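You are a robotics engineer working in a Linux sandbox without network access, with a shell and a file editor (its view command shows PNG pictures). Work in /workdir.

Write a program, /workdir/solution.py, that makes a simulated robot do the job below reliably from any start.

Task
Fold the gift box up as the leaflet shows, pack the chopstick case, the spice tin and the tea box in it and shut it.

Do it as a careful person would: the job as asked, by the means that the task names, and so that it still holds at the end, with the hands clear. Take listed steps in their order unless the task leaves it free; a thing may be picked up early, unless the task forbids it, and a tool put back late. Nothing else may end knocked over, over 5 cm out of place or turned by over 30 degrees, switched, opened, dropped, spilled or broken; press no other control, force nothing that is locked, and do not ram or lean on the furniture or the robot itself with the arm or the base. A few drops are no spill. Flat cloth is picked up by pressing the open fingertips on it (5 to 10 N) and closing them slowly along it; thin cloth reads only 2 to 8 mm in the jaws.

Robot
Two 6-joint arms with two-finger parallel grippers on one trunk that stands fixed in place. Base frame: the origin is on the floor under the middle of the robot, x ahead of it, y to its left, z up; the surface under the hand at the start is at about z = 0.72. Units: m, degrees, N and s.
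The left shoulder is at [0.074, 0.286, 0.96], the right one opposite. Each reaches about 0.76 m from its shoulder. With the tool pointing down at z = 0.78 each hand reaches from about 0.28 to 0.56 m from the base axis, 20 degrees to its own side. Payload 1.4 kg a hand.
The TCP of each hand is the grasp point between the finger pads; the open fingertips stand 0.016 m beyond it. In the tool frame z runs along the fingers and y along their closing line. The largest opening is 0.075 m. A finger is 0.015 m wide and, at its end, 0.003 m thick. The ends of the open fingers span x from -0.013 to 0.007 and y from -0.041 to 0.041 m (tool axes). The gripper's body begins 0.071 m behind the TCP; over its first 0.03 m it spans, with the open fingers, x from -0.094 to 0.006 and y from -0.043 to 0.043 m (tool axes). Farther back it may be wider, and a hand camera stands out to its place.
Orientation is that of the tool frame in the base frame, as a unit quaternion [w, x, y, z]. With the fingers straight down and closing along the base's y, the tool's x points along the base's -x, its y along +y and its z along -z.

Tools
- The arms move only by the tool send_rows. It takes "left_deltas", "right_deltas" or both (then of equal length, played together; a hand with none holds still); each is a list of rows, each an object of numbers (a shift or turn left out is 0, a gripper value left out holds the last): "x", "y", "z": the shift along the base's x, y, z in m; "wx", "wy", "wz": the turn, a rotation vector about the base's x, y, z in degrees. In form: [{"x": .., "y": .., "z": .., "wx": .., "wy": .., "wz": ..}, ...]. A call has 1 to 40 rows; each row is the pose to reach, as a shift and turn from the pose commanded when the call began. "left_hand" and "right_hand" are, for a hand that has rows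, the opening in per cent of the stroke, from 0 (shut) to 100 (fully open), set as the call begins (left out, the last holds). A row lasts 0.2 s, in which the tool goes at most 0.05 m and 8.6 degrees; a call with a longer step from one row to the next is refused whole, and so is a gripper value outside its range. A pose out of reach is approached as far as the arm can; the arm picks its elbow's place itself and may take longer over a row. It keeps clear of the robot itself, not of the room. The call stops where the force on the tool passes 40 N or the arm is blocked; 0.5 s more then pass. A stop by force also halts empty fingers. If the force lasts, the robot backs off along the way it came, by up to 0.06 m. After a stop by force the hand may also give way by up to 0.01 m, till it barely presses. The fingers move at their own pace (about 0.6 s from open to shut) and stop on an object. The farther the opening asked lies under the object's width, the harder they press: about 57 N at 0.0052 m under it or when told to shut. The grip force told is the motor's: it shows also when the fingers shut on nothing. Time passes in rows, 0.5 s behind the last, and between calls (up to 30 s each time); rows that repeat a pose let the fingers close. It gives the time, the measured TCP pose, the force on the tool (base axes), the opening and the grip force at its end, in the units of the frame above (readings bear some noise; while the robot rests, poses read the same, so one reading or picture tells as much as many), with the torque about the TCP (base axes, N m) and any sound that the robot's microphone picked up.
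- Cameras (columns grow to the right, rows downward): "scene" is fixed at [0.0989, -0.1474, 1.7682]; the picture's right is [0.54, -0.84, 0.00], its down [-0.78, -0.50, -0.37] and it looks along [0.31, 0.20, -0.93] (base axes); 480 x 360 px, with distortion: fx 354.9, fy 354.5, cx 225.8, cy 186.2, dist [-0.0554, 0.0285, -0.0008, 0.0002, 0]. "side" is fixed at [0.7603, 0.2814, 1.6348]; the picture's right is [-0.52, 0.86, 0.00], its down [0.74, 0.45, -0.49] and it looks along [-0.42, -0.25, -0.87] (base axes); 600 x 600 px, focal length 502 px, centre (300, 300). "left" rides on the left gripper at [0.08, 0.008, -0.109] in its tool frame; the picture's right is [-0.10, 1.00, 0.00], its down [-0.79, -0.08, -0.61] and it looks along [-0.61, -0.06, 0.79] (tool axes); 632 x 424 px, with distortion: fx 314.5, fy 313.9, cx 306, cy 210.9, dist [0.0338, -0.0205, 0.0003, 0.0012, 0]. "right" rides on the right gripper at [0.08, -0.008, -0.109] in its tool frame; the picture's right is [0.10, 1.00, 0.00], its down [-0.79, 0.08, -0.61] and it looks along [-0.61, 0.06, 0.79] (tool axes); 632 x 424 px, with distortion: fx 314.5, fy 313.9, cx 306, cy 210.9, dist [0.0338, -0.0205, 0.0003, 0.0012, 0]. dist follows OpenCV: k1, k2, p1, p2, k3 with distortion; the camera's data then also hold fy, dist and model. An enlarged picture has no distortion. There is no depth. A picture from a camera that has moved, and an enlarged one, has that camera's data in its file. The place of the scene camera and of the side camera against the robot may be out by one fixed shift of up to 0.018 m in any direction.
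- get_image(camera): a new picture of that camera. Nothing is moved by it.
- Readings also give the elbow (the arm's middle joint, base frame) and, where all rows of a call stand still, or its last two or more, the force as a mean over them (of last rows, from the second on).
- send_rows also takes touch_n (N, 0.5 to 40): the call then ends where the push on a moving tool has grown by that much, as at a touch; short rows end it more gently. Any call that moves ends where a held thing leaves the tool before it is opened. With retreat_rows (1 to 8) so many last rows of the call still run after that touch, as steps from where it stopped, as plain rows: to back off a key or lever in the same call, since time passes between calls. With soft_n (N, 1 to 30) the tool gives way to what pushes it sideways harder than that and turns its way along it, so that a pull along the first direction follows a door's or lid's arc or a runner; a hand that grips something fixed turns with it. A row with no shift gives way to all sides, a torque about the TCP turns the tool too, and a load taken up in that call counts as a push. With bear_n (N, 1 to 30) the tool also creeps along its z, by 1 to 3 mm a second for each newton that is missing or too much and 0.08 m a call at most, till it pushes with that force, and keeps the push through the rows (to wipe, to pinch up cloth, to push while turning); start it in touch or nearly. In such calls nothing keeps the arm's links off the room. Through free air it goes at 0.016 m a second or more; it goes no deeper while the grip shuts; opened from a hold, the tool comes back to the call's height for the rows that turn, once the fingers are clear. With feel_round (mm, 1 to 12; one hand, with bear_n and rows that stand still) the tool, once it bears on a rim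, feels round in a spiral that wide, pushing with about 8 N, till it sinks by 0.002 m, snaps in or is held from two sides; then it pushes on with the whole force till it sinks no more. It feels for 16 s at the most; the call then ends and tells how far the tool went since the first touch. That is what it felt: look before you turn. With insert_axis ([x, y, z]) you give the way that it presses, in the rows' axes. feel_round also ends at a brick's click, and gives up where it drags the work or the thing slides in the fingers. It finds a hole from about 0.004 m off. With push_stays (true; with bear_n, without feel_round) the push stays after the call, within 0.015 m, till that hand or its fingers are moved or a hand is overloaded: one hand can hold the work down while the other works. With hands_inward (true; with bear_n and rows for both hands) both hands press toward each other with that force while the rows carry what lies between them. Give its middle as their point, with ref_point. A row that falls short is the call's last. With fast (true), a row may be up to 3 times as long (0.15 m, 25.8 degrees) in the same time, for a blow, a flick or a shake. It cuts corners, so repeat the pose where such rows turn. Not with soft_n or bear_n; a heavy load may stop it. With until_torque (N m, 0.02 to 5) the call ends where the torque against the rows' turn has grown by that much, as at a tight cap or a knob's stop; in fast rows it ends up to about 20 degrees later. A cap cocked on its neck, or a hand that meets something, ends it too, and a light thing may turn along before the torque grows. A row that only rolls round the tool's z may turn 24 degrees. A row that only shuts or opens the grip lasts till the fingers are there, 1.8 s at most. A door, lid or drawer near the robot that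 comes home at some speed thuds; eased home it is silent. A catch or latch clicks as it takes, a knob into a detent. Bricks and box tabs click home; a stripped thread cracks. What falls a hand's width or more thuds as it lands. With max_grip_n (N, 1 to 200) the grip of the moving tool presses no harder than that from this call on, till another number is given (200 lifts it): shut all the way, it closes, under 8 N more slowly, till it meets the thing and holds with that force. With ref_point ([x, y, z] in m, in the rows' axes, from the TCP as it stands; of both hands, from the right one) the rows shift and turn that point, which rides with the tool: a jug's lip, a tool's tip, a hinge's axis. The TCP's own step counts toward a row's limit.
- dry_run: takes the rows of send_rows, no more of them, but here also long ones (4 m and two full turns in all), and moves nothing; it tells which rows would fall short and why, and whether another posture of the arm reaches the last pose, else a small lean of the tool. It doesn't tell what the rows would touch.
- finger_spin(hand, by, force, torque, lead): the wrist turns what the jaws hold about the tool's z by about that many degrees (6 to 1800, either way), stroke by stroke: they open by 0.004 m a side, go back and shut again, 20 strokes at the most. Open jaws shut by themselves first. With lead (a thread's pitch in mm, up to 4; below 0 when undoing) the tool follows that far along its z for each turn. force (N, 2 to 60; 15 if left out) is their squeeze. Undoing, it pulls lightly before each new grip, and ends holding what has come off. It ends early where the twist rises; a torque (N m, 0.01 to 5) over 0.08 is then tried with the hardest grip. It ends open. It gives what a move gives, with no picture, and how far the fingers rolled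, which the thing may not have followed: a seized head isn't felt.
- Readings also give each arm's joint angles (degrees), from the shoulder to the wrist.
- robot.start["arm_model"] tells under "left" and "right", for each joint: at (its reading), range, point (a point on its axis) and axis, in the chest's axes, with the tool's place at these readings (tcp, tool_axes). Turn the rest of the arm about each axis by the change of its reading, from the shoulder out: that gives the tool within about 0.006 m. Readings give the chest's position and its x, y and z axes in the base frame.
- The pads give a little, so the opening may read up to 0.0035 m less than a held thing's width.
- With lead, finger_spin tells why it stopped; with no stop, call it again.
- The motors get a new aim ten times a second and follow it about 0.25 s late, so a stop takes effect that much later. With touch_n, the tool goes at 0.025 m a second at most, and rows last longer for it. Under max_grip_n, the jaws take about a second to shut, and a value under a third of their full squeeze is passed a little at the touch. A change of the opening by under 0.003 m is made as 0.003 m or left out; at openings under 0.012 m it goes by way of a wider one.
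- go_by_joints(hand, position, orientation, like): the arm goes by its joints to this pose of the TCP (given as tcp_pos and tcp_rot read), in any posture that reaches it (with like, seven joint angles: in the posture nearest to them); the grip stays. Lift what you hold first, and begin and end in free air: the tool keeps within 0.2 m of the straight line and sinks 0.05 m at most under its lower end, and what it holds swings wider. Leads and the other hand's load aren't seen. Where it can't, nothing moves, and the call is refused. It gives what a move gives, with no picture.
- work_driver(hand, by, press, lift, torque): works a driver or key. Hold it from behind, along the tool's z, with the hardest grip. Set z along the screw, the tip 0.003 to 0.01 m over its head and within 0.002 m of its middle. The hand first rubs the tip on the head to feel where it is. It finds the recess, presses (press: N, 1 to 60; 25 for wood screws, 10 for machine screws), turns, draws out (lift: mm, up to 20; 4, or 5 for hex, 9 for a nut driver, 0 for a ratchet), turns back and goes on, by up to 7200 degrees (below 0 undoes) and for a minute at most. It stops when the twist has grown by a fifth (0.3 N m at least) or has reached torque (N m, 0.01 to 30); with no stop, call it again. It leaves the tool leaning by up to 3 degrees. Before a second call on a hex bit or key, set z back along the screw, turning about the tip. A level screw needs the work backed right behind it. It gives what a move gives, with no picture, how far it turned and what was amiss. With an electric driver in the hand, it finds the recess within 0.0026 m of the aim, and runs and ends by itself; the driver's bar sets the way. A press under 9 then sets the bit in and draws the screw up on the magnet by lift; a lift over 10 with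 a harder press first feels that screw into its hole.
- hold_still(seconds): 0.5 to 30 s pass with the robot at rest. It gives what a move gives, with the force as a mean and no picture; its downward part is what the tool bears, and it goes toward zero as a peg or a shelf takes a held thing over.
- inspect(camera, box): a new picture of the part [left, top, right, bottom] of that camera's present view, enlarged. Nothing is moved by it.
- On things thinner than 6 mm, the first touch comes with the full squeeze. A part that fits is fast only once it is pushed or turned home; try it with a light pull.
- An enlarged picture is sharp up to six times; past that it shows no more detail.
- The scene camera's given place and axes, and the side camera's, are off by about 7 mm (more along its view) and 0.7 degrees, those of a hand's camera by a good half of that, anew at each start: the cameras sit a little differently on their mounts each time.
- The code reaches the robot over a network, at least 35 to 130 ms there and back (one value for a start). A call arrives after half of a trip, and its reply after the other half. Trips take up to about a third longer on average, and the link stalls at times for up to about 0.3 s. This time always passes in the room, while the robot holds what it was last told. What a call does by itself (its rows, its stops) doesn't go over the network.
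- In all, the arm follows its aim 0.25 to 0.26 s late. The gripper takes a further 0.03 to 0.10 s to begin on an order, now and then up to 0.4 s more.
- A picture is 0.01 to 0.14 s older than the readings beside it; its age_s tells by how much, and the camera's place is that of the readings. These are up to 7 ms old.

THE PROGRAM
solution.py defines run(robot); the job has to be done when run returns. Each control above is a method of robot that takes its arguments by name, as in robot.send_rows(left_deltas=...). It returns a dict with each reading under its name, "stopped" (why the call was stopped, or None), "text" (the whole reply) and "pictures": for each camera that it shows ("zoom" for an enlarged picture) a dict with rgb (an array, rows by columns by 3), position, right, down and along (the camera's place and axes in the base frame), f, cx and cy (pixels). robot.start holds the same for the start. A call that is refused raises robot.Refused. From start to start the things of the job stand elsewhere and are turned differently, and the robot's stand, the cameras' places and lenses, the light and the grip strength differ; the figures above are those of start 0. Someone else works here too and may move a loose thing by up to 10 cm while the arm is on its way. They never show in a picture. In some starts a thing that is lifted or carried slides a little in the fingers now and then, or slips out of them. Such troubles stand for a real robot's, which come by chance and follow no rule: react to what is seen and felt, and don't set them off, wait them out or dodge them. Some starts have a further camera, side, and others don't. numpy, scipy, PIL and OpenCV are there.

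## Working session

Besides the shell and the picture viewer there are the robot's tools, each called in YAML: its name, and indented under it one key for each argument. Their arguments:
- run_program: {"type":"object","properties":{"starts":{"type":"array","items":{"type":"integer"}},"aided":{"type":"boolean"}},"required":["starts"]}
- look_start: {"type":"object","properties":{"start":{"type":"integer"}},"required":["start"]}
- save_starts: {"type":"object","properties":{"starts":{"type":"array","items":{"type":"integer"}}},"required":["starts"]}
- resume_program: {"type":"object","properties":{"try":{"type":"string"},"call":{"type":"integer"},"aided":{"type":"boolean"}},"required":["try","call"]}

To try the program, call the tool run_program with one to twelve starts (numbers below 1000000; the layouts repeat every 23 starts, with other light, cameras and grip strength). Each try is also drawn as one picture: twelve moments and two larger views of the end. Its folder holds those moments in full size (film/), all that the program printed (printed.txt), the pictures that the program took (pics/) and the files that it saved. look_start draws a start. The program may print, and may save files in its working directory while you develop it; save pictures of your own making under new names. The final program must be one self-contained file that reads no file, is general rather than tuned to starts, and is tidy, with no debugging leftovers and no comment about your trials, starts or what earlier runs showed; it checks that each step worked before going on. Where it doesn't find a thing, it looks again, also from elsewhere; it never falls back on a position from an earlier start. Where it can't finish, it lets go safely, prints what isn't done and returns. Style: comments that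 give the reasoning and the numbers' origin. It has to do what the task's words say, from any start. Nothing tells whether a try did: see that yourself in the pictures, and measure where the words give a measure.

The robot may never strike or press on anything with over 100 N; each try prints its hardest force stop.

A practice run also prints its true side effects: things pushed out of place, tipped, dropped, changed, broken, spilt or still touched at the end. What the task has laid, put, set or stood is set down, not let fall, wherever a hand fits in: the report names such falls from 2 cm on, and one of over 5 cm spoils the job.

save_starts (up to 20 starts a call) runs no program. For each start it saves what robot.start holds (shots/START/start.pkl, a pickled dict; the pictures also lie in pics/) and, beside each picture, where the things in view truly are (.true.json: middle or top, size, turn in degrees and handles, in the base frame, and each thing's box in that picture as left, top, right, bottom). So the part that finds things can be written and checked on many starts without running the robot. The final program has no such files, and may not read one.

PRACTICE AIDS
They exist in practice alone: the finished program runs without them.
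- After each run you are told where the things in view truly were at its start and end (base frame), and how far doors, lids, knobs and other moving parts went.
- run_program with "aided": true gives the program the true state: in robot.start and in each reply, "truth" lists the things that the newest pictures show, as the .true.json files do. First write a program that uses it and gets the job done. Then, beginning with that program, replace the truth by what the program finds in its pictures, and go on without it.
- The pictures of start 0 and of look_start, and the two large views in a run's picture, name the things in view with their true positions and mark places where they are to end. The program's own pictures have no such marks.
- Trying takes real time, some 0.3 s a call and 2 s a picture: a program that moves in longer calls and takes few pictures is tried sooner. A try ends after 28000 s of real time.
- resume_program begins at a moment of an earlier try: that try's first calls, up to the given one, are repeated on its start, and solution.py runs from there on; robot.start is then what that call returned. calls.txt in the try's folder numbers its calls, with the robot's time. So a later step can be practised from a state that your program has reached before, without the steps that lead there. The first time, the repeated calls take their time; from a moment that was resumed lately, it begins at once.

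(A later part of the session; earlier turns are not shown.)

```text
truly, at the end (base frame, m): gift box middle [0.194, -0.444, 0.917], turned -39.0 degrees; chopstick case middle [0.362, 0.372, 0.728], turned 1.0 degrees; gift box inside top [0.196, -0.441, 0.916], turned -39.0 degrees; spice tin middle [0.376, -0.372, 0.729], turned -180.0 degrees; tea box middle [0.488, -0.371, 0.729], turned 1.0 degrees; gift box right front ear middle [0.248, -0.515, 0.963], turned to 90.0 degrees (shut 90.0, open 0.0); gift box right outer wall middle [0.271, -0.491, 0.948], turned to 90.4 degrees (shut 90.0, open 0.0); gift box right inner wall middle [0.268, -0.488, 0.951], turned to 124.5 degrees (shut 90.0, open 0.0); gift box right wall top middle [0.276, -0.48, 0.978], turned to 55.2 degrees (shut 90.0, open 0.0); gift box right back ear middle [0.291, -0.464, 0.936], turned to 89.9 degrees (shut 90.0, open 0.0); gift box front wall middle [0.165, -0.477, 0.968], turned to 81.7 degrees (shut 90.0, open 0.0); gift box back wall middle [0.236, -0.391, 0.923], turned to 82.0 degrees (shut 90.0, open 0.0); gift box right lid wing middle [0.349, -0.418, 0.995], turned to 1.2 degrees (shut 90.0, open 0.0); gift box lid middle [0.267, -0.351, 0.992], turned to -9.2 degrees (shut 90.0, open 0.0); gift box left front ear middle [0.111, -0.403, 0.959], turned to 88.8 degrees (shut 90.0, open 0.0); gift box left back ear middle [0.153, -0.352, 0.931], turned to 88.3 degrees (shut 90.0, open 0.0)
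truly, parts that move: gift box left lid wing turns from 90 (shut) to 0 (open) degrees: 0 at the start, -4.4 to 0.1 on the way, -1.1 at the end; gift box left back ear turns from 90 (shut) to 0 (open) degrees: 0 at the start, -2.6 to 158.3 on the way, 88.3 at the end; gift box lid turns from 90 (shut) to 0 (open) degrees: -0 at the start, -21.2 to 9.6 on the way, -9.2 at the end; gift box tuck flap turns from 90 (shut) to 0 (open) degrees: -0 at the start, -0 to 57.3 on the way, 20.9 at the end; gift box right lid wing turns from 90 (shut) to 0 (open) degrees: 0 at the start, 0 to 1.8 on the way, 1.2 at the end; gift box back wall turns from 90 (shut) to 0 (open) degrees: -0 at the start, -0 to 139.6 on the way, 82 at the end; gift box right back ear turns from 90 (shut) to 0 (open) degrees: 0 at the start, -2.6 to 156.3 on the way, 89.9 at the end; gift box left outer wall turns from 90 (shut) to 0 (open) degrees: -0 at the start, -0 to 6.9 on the way, 0.3 at the end

start 62: the program ran to its end; ended at 706 s after 313 calls; force stops 0; side effects: none; picture: runs/096_start62/film.png
truly, at the start (base frame, m): gift box middle [0.444, -0.075, 0.721], turned 44.0 degrees; chopstick case middle [0.449, 0.325, 0.728], turned -9.0 degrees; gift box inside top [0.441, -0.072, 0.722], turned 44.0 degrees; spice tin middle [0.435, -0.403, 0.729], turned -22.0 degrees; tea box middle [0.526, -0.336, 0.729], turned -86.0 degrees; gift box lid middle [0.325, 0.05, 0.721], turned to -0.0 degrees (shut 90.0, open 0.0); gift box left lid wing middle [0.248, -0.022, 0.721], turned to 0.0 degrees (shut 90.0, open 0.0); gift box tuck flap middle [0.268, 0.11, 0.721], turned to -0.0 degrees (shut 90.0, open 0.0); gift box back wall middle [0.384, -0.012,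 0.721], turned to -0.0 degrees (shut 90.0, open 0.0); gift box left back ear middle [0.303, -0.091, 0.721], turned to 0.0 degrees (shut 90.0, open 0.0); gift box right lid wing middle [0.401, 0.124, 0.721], turned to 0.0 degrees (shut 90.0, open 0.0); gift box right back ear middle [0.467, 0.065, 0.721], turned to 0.0 degrees (shut 90.0, open 0.0); gift box left outer wall middle [0.356, -0.159, 0.721], turned to -0.0 degrees (shut 90.0, open 0.0); gift box left wall top middle [0.332, -0.182, 0.721], turned to 0.0 degrees (shut 90.0, open 0.0); gift box left inner wall middle [0.308, -0.205, 0.721], turned to 0.0 degrees (shut 90.0, open 0.0); gift box right outer wall middle [0.533, 0.009, 0.721], turned to -0.0 degrees (shut 90.0, open 0.0)
truly, at the end (base frame, m): gift box middle [0.285, -0.444, 0.768], turned -70.0 degrees; chopstick case middle [0.445, 0.375, 0.728], turned 1.0 degrees; gift box inside top [0.287, -0.443, 0.766], turned -70.0 degrees; spice tin middle [0.435, -0.403, 0.729], turned -22.0 degrees; tea box middle [0.542, -0.366, 0.729], turned 0.0 degrees; gift box front wall middle [0.28, -0.446, 0.835], turned to 84.3 degrees (shut 90.0, open 0.0); gift box right front ear middle [0.324, -0.524, 0.814], turned to 88.8 degrees (shut 90.0, open 0.0); gift box right inner wall middle [0.371, -0.519, 0.802], turned to 53.8 degrees (shut 90.0, open 0.0); gift box right outer wall middle [0.342, -0.54, 0.781], turned to 51.6 degrees (shut 90.0, open 0.0); gift box right wall top middle [0.37, -0.55, 0.795], turned to 52.1 degrees (shut 90.0, open 0.0); gift box left front ear middle [0.263, -0.358, 0.814], turned to 90.8 degrees (shut 90.0, open 0.0); gift box right back ear middle [0.364, -0.51, 0.752], turned to 86.8 degrees (shut 90.0, open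 0.0); gift box back wall middle [0.34, -0.423, 0.729], turned to 73.9 degrees (shut 90.0, open 0.0); gift box left outer wall middle [0.243, -0.329, 0.769], turned to 0.5 degrees (shut 90.0, open 0.0); gift box left back ear middle [0.302, -0.343, 0.753], turned to 88.4 degrees (shut 90.0, open 0.0); gift box left wall top middle [0.231, -0.298, 0.769], turned to -0.5 degrees (shut 90.0, open 0.0)
truly, parts that move: gift box lid turns from 90 (shut) to 0 (open) degrees: -0 at the start, -24.9 to 9 on the way, -12.2 at the end; gift box left lid wing turns from 90 (shut) to 0 (open) degrees: 0 at the start, 0 to 0.1 on the way, 0 at the end; gift box tuck flap turns from 90 (shut) to 0 (open) degrees: -0 at the start, -0 to 49 on the way, 18 at the end; gift box back wall turns from 90 (shut) to 0 (open) degrees: -0 at the start, -0 to 141.2 on the way, 73.9 at the end; gift box left back ear turns from 90 (shut) to 0 (open) degrees: 0 at the start, -4.3 to 158.2 on the way, 88.4 at the end; gift box right lid wing turns from 90 (shut) to 0 (open) degrees: 0 at the start, -6.1 to 1.4 on the way, 1.3 at the end; gift box right back ear turns from 90 (shut) to 0 (open) degrees: 0 at the start, -4.3 to 160.7 on the way, 86.8 at the end; gift box left outer wall turns from 90 (shut) to 0 (open) degrees: -0 at the start, -0 to 7.9 on the way, 0.5 at the end

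start 54: the program ran to its end; ended at 998 s after 426 calls; force stops 0; side effects: gift box left side is still touched; gift box left inner is still touched; picture: runs/096_start54/film.png
truly, at the start (base frame, m): gift box middle [0.478, 0.076, 0.721], turned -72.0 degrees; chopstick case middle [0.542, 0.48, 0.728], turned -37.0 degrees; gift box inside top [0.482, 0.078, 0.722], turned -72.0 degrees; spice tin middle [0.408, -0.256, 0.729], turned -64.0 degrees; tea box middle [0.666, -0.179, 0.729], turned 104.0 degrees; gift box left front ear middle [0.363, 0.159, 0.721], turned to -0.0 degrees (shut 90.0, open 0.0); gift box left outer wall middle [0.441, 0.193, 0.721], turned to -0.0 degrees (shut 90.0, open 0.0); gift box left wall top middle [0.431, 0.225, 0.721], turned to 0.0 degrees (shut 90.0, open 0.0); gift box left inner wall middle [0.421, 0.256, 0.721], turned to 0.0 degrees (shut 90.0, open 0.0); gift box front wall middle [0.395, 0.05, 0.721], turned to 0.0 degrees (shut 90.0, open 0.0); gift box left back ear middle [0.525, 0.21, 0.721], turned to 0.0 degrees (shut 90.0, open 0.0); gift box back wall middle [0.561, 0.103, 0.721], turned to -0.0 degrees (shut 90.0, open 0.0); gift box right front ear middle [0.431, -0.057, 0.721], turned to -0.0 degrees (shut 90.0, open 0.0); gift box left lid wing middle [0.612, 0.23, 0.721], turned to 0.0 degrees (shut 90.0, open 0.0); gift box right outer wall middle [0.515, -0.04, 0.721], turned to -0.0 degrees (shut 90.0, open 0.0); gift box right wall top middle [0.525, -0.072, 0.721], turned to 0.0 degrees (shut 90.0, open 0.0)
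truly, at the end (base frame, m): gift box middle [0.176, 0.447, 0.915], turned -142.0 degrees; chopstick case middle [0.542, 0.48, 0.728], turned -37.0 degrees; gift box inside top [0.178, 0.443, 0.915], turned -142.0 degrees; spice tin middle [0.414, -0.375, 0.729], turned -1.0 degrees; tea box middle [0.59, -0.307, 0.729], turned 104.0 degrees; gift box left outer wall middle [0.255, 0.492, 0.945], turned to 90.1 degrees (shut 90.0, open 0.0); gift box left inner wall middle [0.253, 0.488, 0.947], turned to 118.3 degrees (shut 90.0, open 0.0); gift box left front ear middle [0.236, 0.513, 0.957], turned to 89.7 degrees (shut 90.0, open 0.0); gift box left wall top middle [0.262, 0.479, 0.974], turned to 61.6 degrees (shut 90.0, open 0.0); gift box left back ear middle [0.271, 0.468, 0.93], turned to 89.7 degrees (shut 90.0, open 0.0); gift box front wall middle [0.152, 0.475, 0.967], turned to 90.0 degrees (shut 90.0, open 0.0); gift box back wall middle [0.216, 0.395, 0.919], turned to 87.9 degrees (shut 90.0, open 0.0); gift box left lid wing middle [0.328, 0.422, 0.993], turned to 0.1 degrees (shut 90.0, open 0.0); gift box lid middle [0.244, 0.357, 0.99], turned to -10.1 degrees (shut 90.0, open 0.0); gift box right inner wall middle [0.116, 0.382, 0.942], turned to 91.6 degrees (shut 90.0, open 0.0); gift box right front ear middle [0.096, 0.404, 0.954], turned to 89.5 degrees (shut 90.0, open 0.0)
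truly, parts that move: gift box left front ear turns from 90 (shut) to 0 (open) degrees: -0 at the start, -23 to 167.3 on the way, 89.7 at the end; gift box left outer wall turns from 90 (shut) to 0 (open) degrees: -0 at the start, -0.4 to 90.4 on the way, 90.1 at the end; gift box left wall top turns from 90 (shut) to 0 (open) degrees: 0 at the start, 0 to 103.8 on the way, 61.6 at the end; gift box left inner wall turns from 90 (shut) to 0 (open) degrees: 0 at the start, 0 to 118.4 on the way, 118.3 at the end; gift box front wall turns from 90 (shut) to 0 (open) degrees: 0 at the start, 0 to 150.4 on the way, 90 at the end; gift box left back ear turns from 90 (shut) to 0 (open) degrees: 0 at the start, -4.4 to 154.6 on the way, 89.7 at the end; gift box back wall turns from 90 (shut) to 0 (open) degrees: -0 at the start, -0.1 to 141.3 on the way, 87.9 at the end; gift box right front ear turns from 90 (shut) to 0 (open) degrees: -0 at the start, -23 to 166.6 on the way, 89.5 at the end

start 45: the program ran to its end; ended at 1285 s after 588 calls; force stops 1, the hardest at 40 N; side effects: none; picture: runs/096_start45/film.png
truly, at the start (base frame, m): gift box middle [0.404, 0.079, 0.721], turned 179.0 degrees; chopstick case middle [0.383, 0.356, 0.728], turned 117.0 degrees; gift box inside top [0.404, 0.075, 0.722], turned 179.0 degrees; spice tin middle [0.348, -0.298, 0.729], turned 100.0 degrees; tea box middle [0.525, -0.253, 0.729], turned 178.0 degrees; gift box right lid wing middle [0.296, -0.094, 0.721], turned to 0.0 degrees (shut 90.0, open 0.0); gift box lid middle [0.402, -0.094, 0.721], turned to -0.0 degrees (shut 90.0, open 0.0); gift box right back ear middle [0.29, -0.005, 0.721], turned to 0.0 degrees (shut 90.0,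 open 0.0); gift box back wall middle [0.403, -0.008, 0.721], turned to -0.0 degrees (shut 90.0, open 0.0); gift box tuck flap middle [0.401, -0.177, 0.721], turned to -0.0 degrees (shut 90.0, open 0.0); gift box right outer wall middle [0.282, 0.08, 0.721], turned to -0.0 degrees (shut 90.0, open 0.0); gift box right front ear middle [0.292, 0.166, 0.721], turned to -0.0 degrees (shut 90.0, open 0.0); gift box right wall top middle [0.249, 0.081, 0.721], turned to -0.0 degrees (shut 90.0, open 0.0); gift box right inner wall middle [0.216, 0.081, 0.721], turned to -0.0 degrees (shut 90.0, open 0.0); gift box front wall middle [0.405, 0.165, 0.721], turned to 0.0 degrees (shut 90.0, open 0.0); gift box left lid wing middle [0.507, -0.097, 0.721], turned to 0.0 degrees (shut 90.0, open 0.0)
truly, at the end (base frame, m): gift box middle [0.404, 0.003, 0.721], turned -87.0 degrees; chopstick case middle [0.38, 0.369, 0.728], turned -179.0 degrees; gift box inside top [0.408, 0.004, 0.722], turned -87.0 degrees; spice tin middle [0.405, 0.036, 0.731], turned -177.0 degrees; tea box middle [0.531, -0.367, 0.729], turned 180.0 degrees
truly, parts that move: gift box right lid wing turns from 90 (shut) to 0 (open) degrees: 0 at the start, 0 to 1.6 on the way, 1.3 at the end; gift box lid turns from 90 (shut) to 0 (open) degrees: -0 at the start, -25.6 to 9.3 on the way, -10.2 at the end; gift box right back ear turns from 90 (shut) to 0 (open) degrees: 0 at the start, -6.4 to 160.5 on the way, 89.5 at the end; gift box back wall turns from 90 (shut) to 0 (open) degrees: -0 at the start, -0 to 143.2 on the way, 89.1 at the end; gift box tuck flap turns from 90 (shut) to 0 (open) degrees: -0 at the start, -0 to 59.8 on the way, 28.6 at the end; gift box right outer wall turns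 from 90 (shut) to 0 (open) degrees: -0 at the start, -0 to 90.4 on the way, 89.6 at the end; gift box right front ear turns from 90 (shut) to 0 (open) degrees: -0 at the start, -11.4 to 166.1 on the way, 89.5 at the end; gift box right wall top turns from 90 (shut) to 0 (open) degrees: -0 at the start, -0 to 104.3 on the way, 87.3 at the end

start 25: the program ran to its end; ended at 761 s after 319 calls; force stops 0; side effects: none; picture: runs/096_start25/film.png
truly, at the start (base frame, m): gift box middle [0.433, -0.024, 0.721], turned -174.0 degrees; chopstick case middle [0.48, 0.209, 0.728], turned 40.0 degrees; gift box inside top [0.433, -0.028, 0.722], turned -174.0 degrees; spice tin middle [0.451, -0.385, 0.729], turned -95.0 degrees; tea box middle [0.365, -0.458, 0.729], turned 43.0 degrees; gift box right lid wing middle [0.348, -0.209, 0.721], turned to 0.0 degrees (shut 90.0, open 0.0); gift box right back ear middle [0.33, -0.122, 0.721], turned to 0.0 degrees (shut 90.0, open 0.0); gift box tuck flap middle [0.462, -0.278, 0.721], turned to -0.0 degrees (shut 90.0, open 0.0); gift box lid middle [0.453, -0.196, 0.721], turned to -0.0 degrees (shut 90.0, open 0.0); gift box back wall middle [0.443, -0.111, 0.721], turned to -0.0 degrees (shut 90.0, open 0.0); gift box right inner wall middle [0.246, -0.045, 0.721], turned to 0.0 degrees (shut 90.0, open 0.0); gift box right wall top middle [0.279, -0.042, 0.721], turned to 0.0 degrees (shut 90.0, open 0.0); gift box right outer wall middle [0.312, -0.038, 0.721], turned to -0.0 degrees (shut 90.0, open 0.0); gift box left lid wing middle [0.558, -0.185, 0.721], turned to 0.0 degrees (shut 90.0, open 0.0); gift box left back ear middle [0.555, -0.096, 0.721], turned to 0.0 degrees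 (shut 90.0, open 0.0); gift box right front ear middle [0.311, 0.048, 0.721], turned to -0.0 degrees (shut 90.0, open 0.0)
truly, at the end (base frame, m): gift box middle [0.263, 0.433, 0.776], turned -157.0 degrees; chopstick case middle [0.42, 0.261, 0.728], turned 24.0 degrees; gift box inside top [0.264, 0.432, 0.772], turned -157.0 degrees; spice tin middle [0.451, -0.385, 0.729], turned -95.0 degrees; tea box middle [0.365, -0.458, 0.729], turned 43.0 degrees; gift box front wall middle [0.272, 0.413, 0.836], turned to 90.4 degrees (shut 90.0, open 0.0); gift box right front ear middle [0.191, 0.377, 0.811], turned to 89.5 degrees (shut 90.0, open 0.0); gift box left front ear middle [0.354, 0.445, 0.811], turned to 89.0 degrees (shut 90.0, open 0.0); gift box right inner wall middle [0.195, 0.371, 0.781], turned to 92.6 degrees (shut 90.0, open 0.0); gift box right outer wall middle [0.191, 0.37, 0.781], turned to 89.6 degrees (shut 90.0, open 0.0); gift box left outer wall middle [0.374, 0.454, 0.78], turned to 50.8 degrees (shut 90.0, open 0.0); gift box right wall top middle [0.205, 0.343, 0.785], turned to 87.7 degrees (shut 90.0, open 0.0); gift box left inner wall middle [0.378, 0.415, 0.785], turned to 56.2 degrees (shut 90.0, open 0.0); gift box right back ear middle [0.194, 0.368, 0.749], turned to 89.5 degrees (shut 90.0, open 0.0); gift box left back ear middle [0.359, 0.436, 0.749], turned to 86.3 degrees (shut 90.0, open 0.0); gift box left wall top middle [0.402, 0.437, 0.784], turned to 56.6 degrees (shut 90.0, open 0.0)
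truly, parts that move: gift box right lid wing turns from 90 (shut) to 0 (open) degrees: 0 at the start, 0 to 1.5 on the way, 0.7 at the end; gift box right back ear turns from 90 (shut) to 0 (open) degrees: 0 at the start, -3.6 to 160.2 on the way, 89.5 at the end; gift box tuck flap turns from 90 (shut) to 0 (open) degrees: -0 at the start, -0 to 51.5 on the way, 19.2 at the end; gift box lid turns from 90 (shut) to 0 (open) degrees: -0 at the start, -23.4 to 9.2 on the way, -6.8 at the end; gift box back wall turns from 90 (shut) to 0 (open) degrees: -0 at the start, -0 to 140.6 on the way, 88.7 at the end; gift box right inner wall turns from 90 (shut) to 0 (open) degrees: 0 at the start, 0 to 107.3 on the way, 92.6 at the end; gift box right wall top turns from 90 (shut) to 0 (open) degrees: 0 at the start, 0 to 104 on the way, 87.7 at the end; gift box right outer wall turns from 90 (shut) to 0 (open) degrees: -0 at the start, -0 to 90.4 on the way, 89.6 at the end

start 28: the program ran to its end; ended at 1135 s after 527 calls; force stops 0; side effects: none; picture: runs/096_start28/film.png
truly, at the start (base frame, m): gift box middle [0.355, -0.066, 0.721], turned -177.0 degrees; chopstick case middle [0.447, 0.12, 0.728], turned 0.0 degrees; gift box inside top [0.356, -0.07, 0.722], turned -177.0 degrees; spice tin middle [0.294, -0.393, 0.729], turned -86.0 degrees; tea box middle [0.413, -0.488, 0.729], turned 20.0 degrees; gift box right front ear middle [0.238, 0.014, 0.721], turned to -0.0 degrees (shut 90.0, open 0.0); gift box front wall middle [0.351, 0.02, 0.721], turned to 0.0 degrees (shut 90.0, open 0.0); gift box right outer wall middle [0.233, -0.072, 0.721], turned to -0.0 degrees (shut 90.0, open 0.0); gift box right wall top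 middle [0.2, -0.074, 0.721], turned to -0.0 degrees (shut 90.0, open 0.0); gift box tuck flap middle [0.368, -0.321, 0.721], turned to -0.0 degrees (shut 90.0, open 0.0); gift box right inner wall middle [0.167, -0.075, 0.721], turned to -0.0 degrees (shut 90.0, open 0.0); gift box lid middle [0.364, -0.239, 0.721], turned to -0.0 degrees (shut 90.0, open 0.0); gift box right back ear middle [0.246, -0.157, 0.721], turned to 0.0 degrees (shut 90.0, open 0.0); gift box right lid wing middle [0.258, -0.245, 0.721], turned to 0.0 degrees (shut 90.0, open 0.0); gift box left front ear middle [0.464, 0.025, 0.721], turned to -0.0 degrees (shut 90.0, open 0.0); gift box back wall middle [0.36, -0.153, 0.721], turned to -0.0 degrees (shut 90.0, open 0.0)
truly, at the end (base frame, m): gift box middle [0.402, -0.002, 0.721], turned -96.0 degrees; chopstick case middle [0.41, -0.003, 0.748], turned -96.0 degrees; gift box inside top [0.406, -0.002, 0.722], turned -96.0 degrees; spice tin middle [0.409, 0.026, 0.731], turned -8.0 degrees; tea box middle [0.402, -0.036, 0.731], turned -6.0 degrees; gift box left front ear middle [0.379, 0.09, 0.751], turned to 89.5 degrees (shut 90.0, open 0.0)
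truly, parts that move: gift box right front ear turns from 90 (shut) to 0 (open) degrees: -0 at the start, -18.3 to 166.8 on the way, 89.5 at the end; gift box front wall turns from 90 (shut) to 0 (open) degrees: 0 at the start, -0.1 to 148.7 on the way, 89.4 at the end; gift box right outer wall turns from 90 (shut) to 0 (open) degrees: -0 at the start, -0 to 90.4 on the way, 89.6 at the end; gift box right wall top turns from 90 (shut) to 0 (open) degrees: -0 at the start, -0 to 103 on the way, 88.8 at the end; gift box tuck flap turns from 90 (shut) to 0 (open) degrees: -0 at the start, -0 to 114.8 on the way, 88.1 at the end; gift box right inner wall turns from 90 (shut) to 0 (open) degrees: -0 at the start, -0 to 104.1 on the way, 91.1 at the end; gift box lid turns from 90 (shut) to 0 (open) degrees: -0 at the start, -22.5 to 91.5 on the way, 91.5 at the end; gift box right back ear turns from 90 (shut) to 0 (open) degrees: 0 at the start, -3.6 to 158.2 on the way, 89.5 at the end

start 32: the program ran to its end; ended at 764 s after 332 calls; force stops 0; side effects: gift box right side is still touched; gift box right inner is still touched; gift box left inner is still touched; gift box front is still touched; picture: runs/096_start32/film.png
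truly, at the start (base frame, m): gift box middle [0.379, 0.047, 0.721], turned -126.0 degrees; chopstick case middle [0.343, 0.406, 0.728], turned 27.0 degrees; gift box inside top [0.382, 0.045, 0.722], turned -126.0 degrees; spice tin middle [0.344, -0.327, 0.729], turned -81.0 degrees; tea box middle [0.45, -0.306, 0.729], turned 99.0 degrees; gift box left front ear middle [0.377, 0.189, 0.721], turned to -0.0 degrees (shut 90.0, open 0.0); gift box front wall middle [0.309, 0.098, 0.721], turned to 0.0 degrees (shut 90.0, open 0.0); gift box left outer wall middle [0.451, 0.146, 0.721], turned to -0.0 degrees (shut 90.0, open 0.0); gift box left wall top middle [0.471, 0.172, 0.721], turned to 0.0 degrees (shut 90.0, open 0.0); gift box right back ear middle [0.381, -0.095, 0.721], turned to 0.0 degrees (shut 90.0, open 0.0); gift box right inner wall middle [0.268, -0.105, 0.721], turned to 0.0 degrees (shut 90.0, open 0.0); gift box left inner wall middle [0.49, 0.199, 0.721], turned to 0.0 degrees (shut 90.0, open 0.0); gift box right lid wing middle [0.457, -0.141, 0.721], turned to 0.0 degrees (shut 90.0, open 0.0); gift box right wall top middle [0.287, -0.078, 0.721], turned to 0.0 degrees (shut 90.0, open 0.0); gift box right outer wall middle [0.307, -0.052, 0.721], turned to -0.0 degrees (shut 90.0, open 0.0); gift box left back ear middle [0.515, 0.088, 0.721], turned to 0.0 degrees (shut 90.0, open 0.0)
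truly, at the end (base frame, m): gift box middle [0.165, -0.452, 0.917], turned -40.0 degrees; chopstick case middle [0.343, 0.406, 0.728], turned 27.0 degrees; spice tin middle [0.361, -0.373, 0.729], turned 0.0 degrees; tea box middle [0.484, -0.374, 0.729], turned 179.0 degrees; gift box right outer wall middle [0.244, -0.499, 0.945], turned to 90.3 degrees (shut 90.0, open 0.0); gift box right inner wall middle [0.242, -0.495, 0.948], turned to 123.3 degrees (shut 90.0, open 0.0); gift box right front ear middle [0.222, -0.521, 0.963], turned to 89.9 degrees (shut 90.0, open 0.0); gift box right wall top middle [0.252, -0.486, 0.973], turned to 56.4 degrees (shut 90.0, open 0.0); gift box right back ear middle [0.263, -0.474, 0.93], turned to 89.9 degrees (shut 90.0, open 0.0); gift box front wall middle [0.14, -0.482, 0.971], turned to 82.2 degrees (shut 90.0, open 0.0); gift box back wall middle [0.208, -0.401, 0.916], turned to 82.9 degrees (shut 90.0, open 0.0); gift box right lid wing middle [0.322, -0.428, 0.987], turned to -1.3 degrees (shut 90.0, open 0.0); gift box lid middle [0.24, -0.361, 0.985], turned to -2.3 degrees (shut 90.0, open 0.0); gift box left front ear middle [0.086, -0.408, 0.961], turned to 89.0 degrees (shut 90.0, open 0.0); gift box left back ear middle [0.126, -0.359, 0.928], turned to 86.7 degrees (shut 90.0, open 0.0); gift box left outer wall middle [0.097, -0.378, 0.942], turned to 73.9 degrees (shut 90.0, open 0.0)
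truly, parts that move: gift box left front ear turns from 90 (shut) to 0 (open) degrees: -0 at the start, -10.9 to 168 on the way, 89 at the end; gift box front wall turns from 90 (shut) to 0 (open) degrees: 0 at the start, 0 to 146.2 on the way, 82.2 at the end; gift box left outer wall turns from 90 (shut) to 0 (open) degrees: -0 at the start, -0 to 74.6 on the way, 73.9 at the end; gift box left wall top turns from 90 (shut) to 0 (open) degrees: 0 at the start, 0 to 0 on the way, 0 at the end; gift box right back ear turns from 90 (shut) to 0 (open) degrees: 0 at the start, -5.4 to 159.2 on the way, 89.9 at the end; gift box right inner wall turns from 90 (shut) to 0 (open) degrees: 0 at the start, 0 to 126.5 on the way, 123.3 at the end; gift box left inner wall turns from 90 (shut) to 0 (open) degrees: 0 at the start, 0 to 0 on the way, -0 at the end; gift box right lid wing turns from 90 (shut) to 0 (open) degrees: 0 at the start, -3.4 to 1.3 on the way, -1.3 at the end

start 38: the program ran to its end; ended at 889 s after 385 calls; force stops 0; side effects: gift box is still touched; gift box right side is still touched; gift box left side is still touched; gift box left inner is still touched; picture: runs/096_start38/film.png
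truly, at the start (base frame, m): gift box middle [0.475, -0.102, 0.721], turned 91.0 degrees; chopstick case middle [0.307, 0.097, 0.728], turned -177.0 degrees; gift box inside top [0.471, -0.102, 0.722], turned 91.0 degrees; spice tin middle [0.384, -0.432, 0.729], turned -134.0 degrees; tea box middle [0.539, -0.422, 0.729], turned -163.0 degrees; gift box right lid wing middle [0.299, 0.0, 0.721], turned to 0.0 degrees (shut 90.0, open 0.0); gift box right back ear middle [0.387, 0.009, 0.721], turned to 0.0 degrees (shut 90.0, open 0.0); gift box lid middle [0.303, -0.106, 0.721], turned to -0.0 degrees (shut 90.0, open 0.0); gift box tuck flap middle [0.22, -0.108, 0.721], turned to -0.0 degrees (shut 90.0, open 0.0); gift box left lid wing middle [0.304, -0.212, 0.721], turned to 0.0 degrees (shut 90.0, open 0.0); gift box left back ear middle [0.393, -0.217, 0.721], turned to 0.0 degrees (shut 90.0, open 0.0); gift box back wall middle [0.388, -0.104, 0.721], turned to -0.0 degrees (shut 90.0, open 0.0); gift box left inner wall middle [0.48, -0.29, 0.721], turned to 0.0 degrees (shut 90.0, open 0.0); gift box left wall top middle [0.479, -0.257, 0.721], turned to 0.0 degrees (shut 90.0, open 0.0); gift box right outer wall middle [0.473, 0.02, 0.721], turned to -0.0 degrees (shut 90.0, open 0.0); gift box right wall top middle [0.472, 0.053, 0.721], turned to 0.0 degrees (shut 90.0, open 0.0)
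truly, at the end (base frame, m): gift box middle [0.204, 0.464, 0.896], turned -141.0 degrees; chopstick case middle [0.384, 0.367, 0.728], turned 178.0 degrees; gift box inside top [0.206, 0.461, 0.894], turned -141.0 degrees; spice tin middle [0.384, -0.432, 0.729], turned -134.0 degrees; tea box middle [0.539, -0.422, 0.729], turned -163.0 degrees; gift box left front ear middle [0.266, 0.522, 0.947], turned to 90.0 degrees (shut 90.0, open 0.0); gift box left wall top middle [0.294, 0.486, 0.951], turned to 72.3 degrees (shut 90.0, open 0.0); gift box left inner wall middle [0.282, 0.501, 0.928], turned to 107.9 degrees (shut 90.0, open 0.0); gift box left outer wall middle [0.285, 0.505, 0.928], turned to 90.4 degrees (shut 90.0, open 0.0); gift box left back ear middle [0.3, 0.485, 0.906], turned to 90.0 degrees (shut 90.0, open 0.0); gift box front wall middle [0.184, 0.48, 0.956], turned to 88.3 degrees (shut 90.0, open 0.0); gift box left lid wing middle [0.364, 0.428, 0.948], turned to -0.9 degrees (shut 90.0, open 0.0); gift box back wall middle [0.245, 0.415, 0.883], turned to 87.1 degrees (shut 90.0, open 0.0); gift box lid middle [0.282, 0.362, 0.939], turned to -9.6 degrees (shut 90.0, open 0.0); gift box right inner wall middle [0.148, 0.393, 0.913], turned to 92.4 degrees (shut 90.0, open 0.0); gift box right front ear middle [0.129, 0.41, 0.932], turned to 89.5 degrees (shut 90.0, open 0.0)
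truly, parts that move: gift box right lid wing turns from 90 (shut) to 0 (open) degrees: 0 at the start, 0 to 1.6 on the way, 1.4 at the end; gift box right back ear turns from 90 (shut) to 0 (open) degrees: 0 at the start, -2.8 to 156.7 on the way, 89.5 at the end; gift box lid turns from 90 (shut) to 0 (open) degrees: -0 at the start, -21.2 to 9.4 on the way, -9.6 at the end; gift box tuck flap turns from 90 (shut) to 0 (open) degrees: -0 at the start, -0 to 52.7 on the way, 18.7 at the end; gift box left lid wing turns from 90 (shut) to 0 (open) degrees: 0 at the start, -5 to 0.1 on the way, -0.9 at the end; gift box left back ear turns from 90 (shut) to 0 (open) degrees: 0 at the start, -2.8 to 156.2 on the way, 90 at the end; gift box back wall turns from 90 (shut) to 0 (open) degrees: -0 at the start, -0 to 139.7 on the way, 87.1 at the end; gift box left inner wall turns from 90 (shut) to 0 (open) degrees: 0 at the start, 0 to 109.4 on the way, 107.9 at the end

start 40: the program ran to its end; ended at 1424 s after 662 calls; force stops 0; side effects: none; picture: runs/096_start40/film.png
truly, at the start (base frame, m): gift box middle [0.356, -0.08, 0.721], turned -104.0 degrees; chopstick case middle [0.443, 0.253, 0.728], turned 35.0 degrees; gift box inside top [0.36, -0.081, 0.722], turned -104.0 degrees; spice tin middle [0.333, -0.368, 0.729], turned 173.0 degrees; tea box middle [0.506, -0.264, 0.731], turned 145.0 degrees; gift box right wall top middle [0.319, -0.231, 0.721], turned to 0.0 degrees (shut 90.0, open 0.0); gift box right outer wall middle [0.327, -0.198, 0.721], turned to 0.0 degrees (shut 90.0, open 0.0); gift box right inner wall middle [0.311, -0.263, 0.721], turned to 0.0 degrees (shut 90.0, open 0.0); gift box right back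 ear middle [0.412, -0.21, 0.721], turned to 0.0 degrees (shut 90.0, open 0.0); gift box right front ear middle [0.246, -0.169, 0.721], turned to -0.0 degrees (shut 90.0, open 0.0); gift box left front ear middle [0.301, 0.05, 0.721], turned to -0.0 degrees (shut 90.0, open 0.0); gift box front wall middle [0.272, -0.059, 0.721], turned to 0.0 degrees (shut 90.0, open 0.0); gift box left outer wall middle [0.386, 0.039, 0.721], turned to -0.0 degrees (shut 90.0, open 0.0); gift box left wall top middle [0.394, 0.071, 0.721], turned to 0.0 degrees (shut 90.0, open 0.0); gift box back wall middle [0.441, -0.101, 0.721], turned to -0.0 degrees (shut 90.0, open 0.0); gift box right lid wing middle [0.5, -0.224, 0.721], turned to -0.0 degrees (shut 90.0, open 0.0)
truly, at the end (base frame, m): gift box middle [0.413, 0.004, 0.721], turned -89.0 degrees; chopstick case middle [0.423, 0.004, 0.748], turned -90.0 degrees; gift box inside top [0.417, 0.004, 0.722], turned -89.0 degrees; spice tin middle [0.417, 0.035, 0.731], turned -176.0 degrees; tea box middle [0.417, -0.027, 0.731], turned 180.0 degrees
truly, parts that move: gift box right wall top turns from 90 (shut) to 0 (open) degrees: 0 at the start, 0 to 101.7 on the way, 86 at the end; gift box right outer wall turns from 90 (shut) to 0 (open) degrees: 0 at the start, 0 to 90.4 on the way, 89.6 at the end; gift box right inner wall turns from 90 (shut) to 0 (open) degrees: 0 at the start, 0 to 109.6 on the way, 93.8 at the end; gift box right back ear turns from 90 (shut) to 0 (open) degrees: 0 at the start, -2.6 to 157.2 on the way, 89.5 at the end; gift box right front ear turns from 90 (shut) to 0 (open) degrees: -0 at the start, -11.6 to 165.5 on the way, 89.5 at the end; gift box left front ear turns from 90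 (shut) to 0 (open) degrees: -0 at the start, -11.6 to 166.2 on the way, 89.5 at the end; gift box front wall turns from 90 (shut) to 0 (open) degrees: 0 at the start, 0 to 146.5 on the way, 89.4 at the end; gift box left outer wall turns from 90 (shut) to 0 (open) degrees: -0 at the start, -0 to 90.4 on the way, 89.6 at the end
```

```bash
cd /workdir; src/s | cut -c1-620
```

```text
25: cal=51 edges=105 walls=141 ears=218 side=258 <side: the left hand is off its path> <side: the box is not where and as it should be> <side: the box is not where and as it should be> <side: the box is not where and as it should be> <side: the box is not where and as it should be> <[('run', 1593), ('<module>', 1), ('attempt', 1050)] Failed('five tries have failed')> 
28: cal=45 edges=142 walls=172 ears=249 <side: the right hand is off its path> side=337 sides=372 <pack: the chopstick case has been moved> pack=441 wings=485 tuck=511 shut=523 
29: cal=42 edges=173 walls=203 ears=280 side=320 <side: the left hand is off its path> <side: the left hand is off its path> <side: the tabs have not clicked> <side: the box is not where and as it should be> <!454 right hand out of reach, approached as far as the arm can: row 18 (row 18: the arm would meet the robot's body; short by 0.008 m and 1.0 degrees <side: a hand fell short> <!455 right hand out of reach, approached as far as the arm can: row 1 (row 1: the arm would meet the robot's body; short by 0.007 m and 1.0 degrees)> <!456 right hand out of reach, approached as far as the arm can: row 1 (row 1: the a
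32: cal=45 edges=155 walls=187 ears=264 <side: the tabs have not clicked> <!311 the right upper arm leant on something, up to 8 N> <side: the box is not where and as it should be> <!317 the left upper arm leant on something, up to 5 N> <side: the box is not where and as it should be> <!322 left hand out of reach, approached as far as the arm can: row 23 (row 23: the arm would meet the robot's body; short by 0.007 m and 1.0 degrees) <side: a hand fell short> <!323 left hand out of reach, approached as far as the arm can: row 1 (row 1: the arm would meet the robot's body; short by 0.003 m and 1.0 degrees)> <!324 le
34: cal=45 edges=150 walls=182 ears=260 <side: the right hand is off its path> side=348 sides=383 pack=459 wings=505 tuck=520 shut=532 
36: cal=45 edges=163 walls=193 ears=270 <side: the right hand is off its path> <side: the right hand is off its path> <side: the tabs have not clicked> <!412 the right upper arm leant on something, up to 8 N> <side: the box is not where and as it should be> <!415 the right upper arm leant on something, up to 7 N> <!417 the right upper arm leant on something, up to 7 N> <!418 the right upper arm leant on something, up to 6 N> <!420 the right upper arm leant on something, up to 4 N> <side: the box is not where and as it should be> <[('run', 1593), ('<module>', 1), ('attempt', 1050)] Failed('five tries have failed')
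38: cal=45 edges=126 walls=158 ears=235 <side: the right hand is off its path> side=326 <side: the left hand is off its path> <side: the box is not where and as it should be> <side: the box is not where and as it should be> <side: the box is not where and as it should be> <side: the box is not where and as it should be> <[('run', 1593), ('<module>', 1), ('attempt', 1050)] Failed('five tries have failed')> 
40: cal=45 edges=166 walls=198 ears=276 <side: the right hand is off its path> <side: the right hand is off its path> <side: the tabs have not clicked> side=441 <side: the left hand is off its path> sides=508 pack=585 wings=631 tuck=646 shut=658 
42: cal=45 <edges: the spice tin has been moved> edges=140 walls=170 ears=247 <side: the right hand is off its path> side=337 sides=372 pack=432 <wing: the right lid wing is folded by only 84 degrees> wings=505 tuck=520 shut=532 
45: cal=45 edges=152 walls=182 <!252 stopped in row 2 (left hand): the force on the tool passed its limit at 40 N (the readings are from after the stop); the commanded pose is now t <ears: stopped in row 2 (left hand): the force on the tool passed its limit at 40 N (the readings are from after the stop); the commanded pose is now  ears=277 <side: the right hand is off its path> <side: the right hand is off its path> <side: the tabs have not clicked> side=455 sides=490 <pack: the spice tin is not to be seen> <pack: the spice tin is not to be seen> <pack: the spice tin is not to be seen> <pack: the spice tin is not
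54: cal=45 edges=153 walls=181 ears=258 side=298 <side: the left hand is off its path> <side: the left hand is off its path> <side: the tabs have not clicked> <side: the box is not where and as it should be> <!423 right hand out of reach, approached as far as the arm can: row 16 (row 16: the arm would meet the robot's body; short by 0.011 m and 1.0 degrees <side: a hand fell short> <!424 right hand out of reach, approached as far as the arm can: row 1 (row 1: the arm would meet the robot's body; short by 0.008 m and 1.0 degrees)> <!425 right hand out of reach, approached as far as the arm can: row 1 (row 1: the a
62: cal=59 edges=143 walls=171 ears=249 <side: the right hand is off its path> <side: the box is not where and as it should be> <side: the box is not where and as it should be> <side: the box is not where and as it should be> <side: the box is not where and as it should be> <[('run', 1593), ('<module>', 1), ('attempt', 1050)] Failed('five tries have failed')> 
```

```bash
cd /workdir && for s in 29 36 62 54 25 32 38 28 34; do echo "== $s"; grep -E "^#[0-9]+ (open|in|down|narrow|shut|pry) |^side" runs/096_start$s/out.txt | head -17 | sed -E 's/^#[0-9]+ //' | cut -c1-70 | tr '\n' ';'; echo; done
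```

```text
== 29
open L [-88 10 5] e[0 -2 -2] R [78 -6 57] e[-2 -3 -2] w42;in R [77 -4 38] e[-2 -1 -1] w34;down R [67 11 15] e[-3 1 1] w44;narrow R [73 13 12] e[-5 3 2] w27;shut R [83 15 18] e[-6 5 6] w6;pry R [85 16 11] e[-7 4 2] w10;pry R [87 16 11] e[-7 4 1] w12;open L [-78 -5 57] e[1 -2 -2] w42 R [90 11 7] e[2 -2 -1] w6;in L [-74 -3 40] e[6 0 1] w36;down L [-67 12 17] e[3 2 3] w44;narrow L [-76 11 13] e[2 1 3] w25;shut L [-79 16 19] e[10 6 7] w6;side: the left hand is off its path;open L [-84 -12 50] e[-5 -9 -9] w42 R [90 11 6] e[2 -2 -2] w6;in L [-63 6 49] e[17 9 10] w36;side: the left hand is off its path;open L [-84 -13 49] e[-4 -10 -10] w42 R [90 9 6] e[2 -1 -2] w6;
== 36
open L [-90 11 4] e[-2 -1 -3] w1 R [78 -7 57] e[-1 -4 -2] w42;in R [73 -3 41] e[-6 1 2] w36;down R [68 10 17] e[-2 0 3] w44;narrow R [70 12 15] e[-9 2 5] w26;shut R [78 18 20] e[-11 9 8] w6;side: the right hand is off its path;open L [-88 9 5] e[1 -2 -2] w1 R [82 -13 51] e[2 -10 -8] w42;in R [63 7 50] e[-16 10 11] w34;side: the right hand is off its path;open L [-89 9 4] e[0 -3 -3] R [82 -14 49] e[3 -10 -10] w42;in R [76 -6 36] e[-3 -3 -2] w35;down R [69 8 13] e[-1 -2 -1] w44;narrow R [77 10 10] e[-2 0 0] w25;shut R [81 12 16] e[-8 3 4] w6;pry R [80 9 3] e[-13 -3 -6] w8;pry R [77 12 3] e[-17 0 -6] w10;pry R [75 13 3] e[-20 1 -6] w12;
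== 62
open L [-88 8 4] e[0 -2 -3] w1 R [77 -3 56] e[-2 0 -3] w42;in R [72 1 40] e[-7 4 1] w36;down R [68 9 16] e[-2 -1 2] w44;narrow R [74 12 14] e[-4 2 4] w27;shut R [80 17 18] e[-9 7 5] w6;side: the right hand is off its path;side: the box is not where and as it should be;side: the box is not where and as it should be;side: the box is not where and as it should be;side: the box is not where and as it should be;
== 54
open L [-90 7 3] e[0 -4 -4] w1 R [78 -5 58] e[-1 -2 -1] w42;in R [74 -1 41] e[-6 2 2] w36;down R [68 12 15] e[-2 2 1] w44;narrow R [72 11 12] e[-6 1 2] w25;shut R [81 15 18] e[-8 5 6] w6;pry R [82 15 10] e[-10 3 1] w8;pry R [84 15 10] e[-10 3 1] w11;open L [-79 -7 56] e[0 -4 -3] w42 R [90 10 7] e[-1 0 0] w5;in L [-74 -2 40] e[6 1 1] w37;down L [-68 10 16] e[2 0 2] w44;narrow L [-72 11 12] e[6 1 2] w25;shut L [-79 16 18] e[11 6 6] w6;side: the left hand is off its path;open L [-82 -11 52] e[-3 -8 -7] w42 R [91 10 7] e[1 -2 -1] w5;in L [-64 6 49] e[16 9 10] w36;side: the left hand is off its path;open L [-81 -13 49] e[-2 -10 -10] w42 R [90 10 6] e[0 -3 -1] w5;
== 25
open L [-92 11 4] e[-1 -2 -3] w1 R [78 -5 57] e[-1 -2 -2] w42;in R [74 -1 40] e[-6 2 1] w36;down R [69 11 17] e[-1 1 3] w44;narrow R [73 12 14] e[-5 2 4] w27;shut R [80 16 17] e[-9 6 5] w6;pry R [83 14 10] e[-9 2 1] w10;pry R [84 13 9] e[-10 1 0] w12;open L [-79 -3 59] e[0 0 0] w42 R [89 6 4] e[0 -3 -3] w6;in L [-71 0 41] e[8 3 2] w36;down L [-67 10 16] e[3 0 2] w44;narrow L [-73 13 14] e[5 3 4] w27;shut L [-80 17 18] e[9 7 6] w6;side: the left hand is off its path;side: the box is not where and as it should be;side: the box is not where and as it should be;side: the box is not where and as it should be;side: the box is not where and as it should be;
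== 32
open L [-91 9 2] e[-2 -2 -5] w1 R [77 -4 59] e[-2 -1 0] w42;in R [77 -4 36] e[-3 -1 -2] w36;down R [68 9 14] e[-2 -1 0] w44;narrow R [77 10 10] e[-1 0 0] w27;shut R [83 15 16] e[-6 5 4] w6;pry R [86 13 3] e[-6 1 -6] w9;pry R [87 13 3] e[-7 1 -6] w12;pry R [88 12 2] e[-7 0 -7] w15;pry R [89 13 3] e[-8 1 -7] w17;side: the tabs have not clicked;side: the box is not where and as it should be;side: the box is not where and as it should be;side: a hand fell short;side: a hand fell short;
== 38
open L [-88 9 2] e[-1 -2 -5] w1 R [80 -4 58] e[0 -1 -1] w42;in R [74 -1 40] e[-6 2 2] w36;down R [68 11 17] e[-2 1 3] w44;narrow R [73 13 14] e[-5 3 4] w27;shut R [79 17 20] e[-10 7 8] w6;side: the right hand is off its path;open L [-86 8 4] e[2 -2 -3] R [81 -12 50] e[2 -9 -9] w42;in R [81 -7 36] e[1 -4 -3] w37;down R [70 9 13] e[0 -1 -1] w44;narrow R [75 11 11] e[-3 1 1] w25;shut R [82 13 16] e[-7 4 4] w6;pry R [85 13 3] e[-8 1 -6] w9;pry R [85 14 3] e[-9 2 -6] w11;pry R [86 14 3] e[-9 2 -6] w15;open L [-78 -4 56] e[1 -1 -3] w42 R [90 6 4] e[2 -3 -3] w6;in L [-73 -1 40] e[7 2 2] w36;down L [-67 13 17] e[4 3 3] w44;
== 28
open L [-88 6 4] e[0 -5 -3] w1 R [80 -4 59] e[0 -1 0] w42;in R [73 -1 42] e[-6 2 3] w36;down R [69 11 15] e[-1 1 1] w44;narrow R [73 13 13] e[-5 3 3] w26;shut R [80 16 19] e[-9 6 7] w6;side: the right hand is off its path;open L [-89 7 5] e[0 -3 -2] w1 R [82 -10 51] e[3 -7 -8] w42;in R [80 -7 34] e[0 -4 -5] w36;down R [69 10 13] e[-1 0 -1] w44;narrow R [77 9 10] e[-1 -1 0] w27;shut R [83 13 14] e[-6 3 2] w6;pry R [88 12 4] e[-5 0 -5] w9;open L [-79 -7 56] e[0 -4 -3] w42 R [89 10 4] e[2 -3 -3] w6;in L [-77 -4 39] e[3 -1 0] w36;down L [-70 11 15] e[0 1 2] w44;narrow L [-75 11 12] e[3 1 2] w27;shut L [-82 16 17] e[7 6 5] w6;
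== 34
open L [-89 11 3] e[1 -3 -4] w1 R [79 -4 58] e[0 -1 -1] w42;in R [76 -1 40] e[-3 2 1] w37;down R [70 13 18] e[0 3 4] w44;narrow R [74 13 14] e[-4 3 4] w27;shut R [79 16 19] e[-10 6 7] w6;side: the right hand is off its path;open L [-87 8 4] e[4 -3 -3] w1 R [85 -11 48] e[5 -8 -11] w42;in R [82 -8 33] e[3 -5 -6] w37;down R [71 13 14] e[1 3 1] w44;narrow R [80 9 9] e[2 0 -1] w30;shut R [84 14 16] e[-5 4 4] w6;open L [-80 -4 59] e[0 0 -1] w42 R [88 6 5] e[1 -3 -2] w6;in L [-74 -2 39] e[5 2 0] w36;down L [-69 11 14] e[1 1 0] w44;narrow L [-76 11 11] e[2 1 1] w28;shut L [-82 13 16] e[7 3 4] w6;pry L [-83 11 5] e[9 -1 -3] w9;
```

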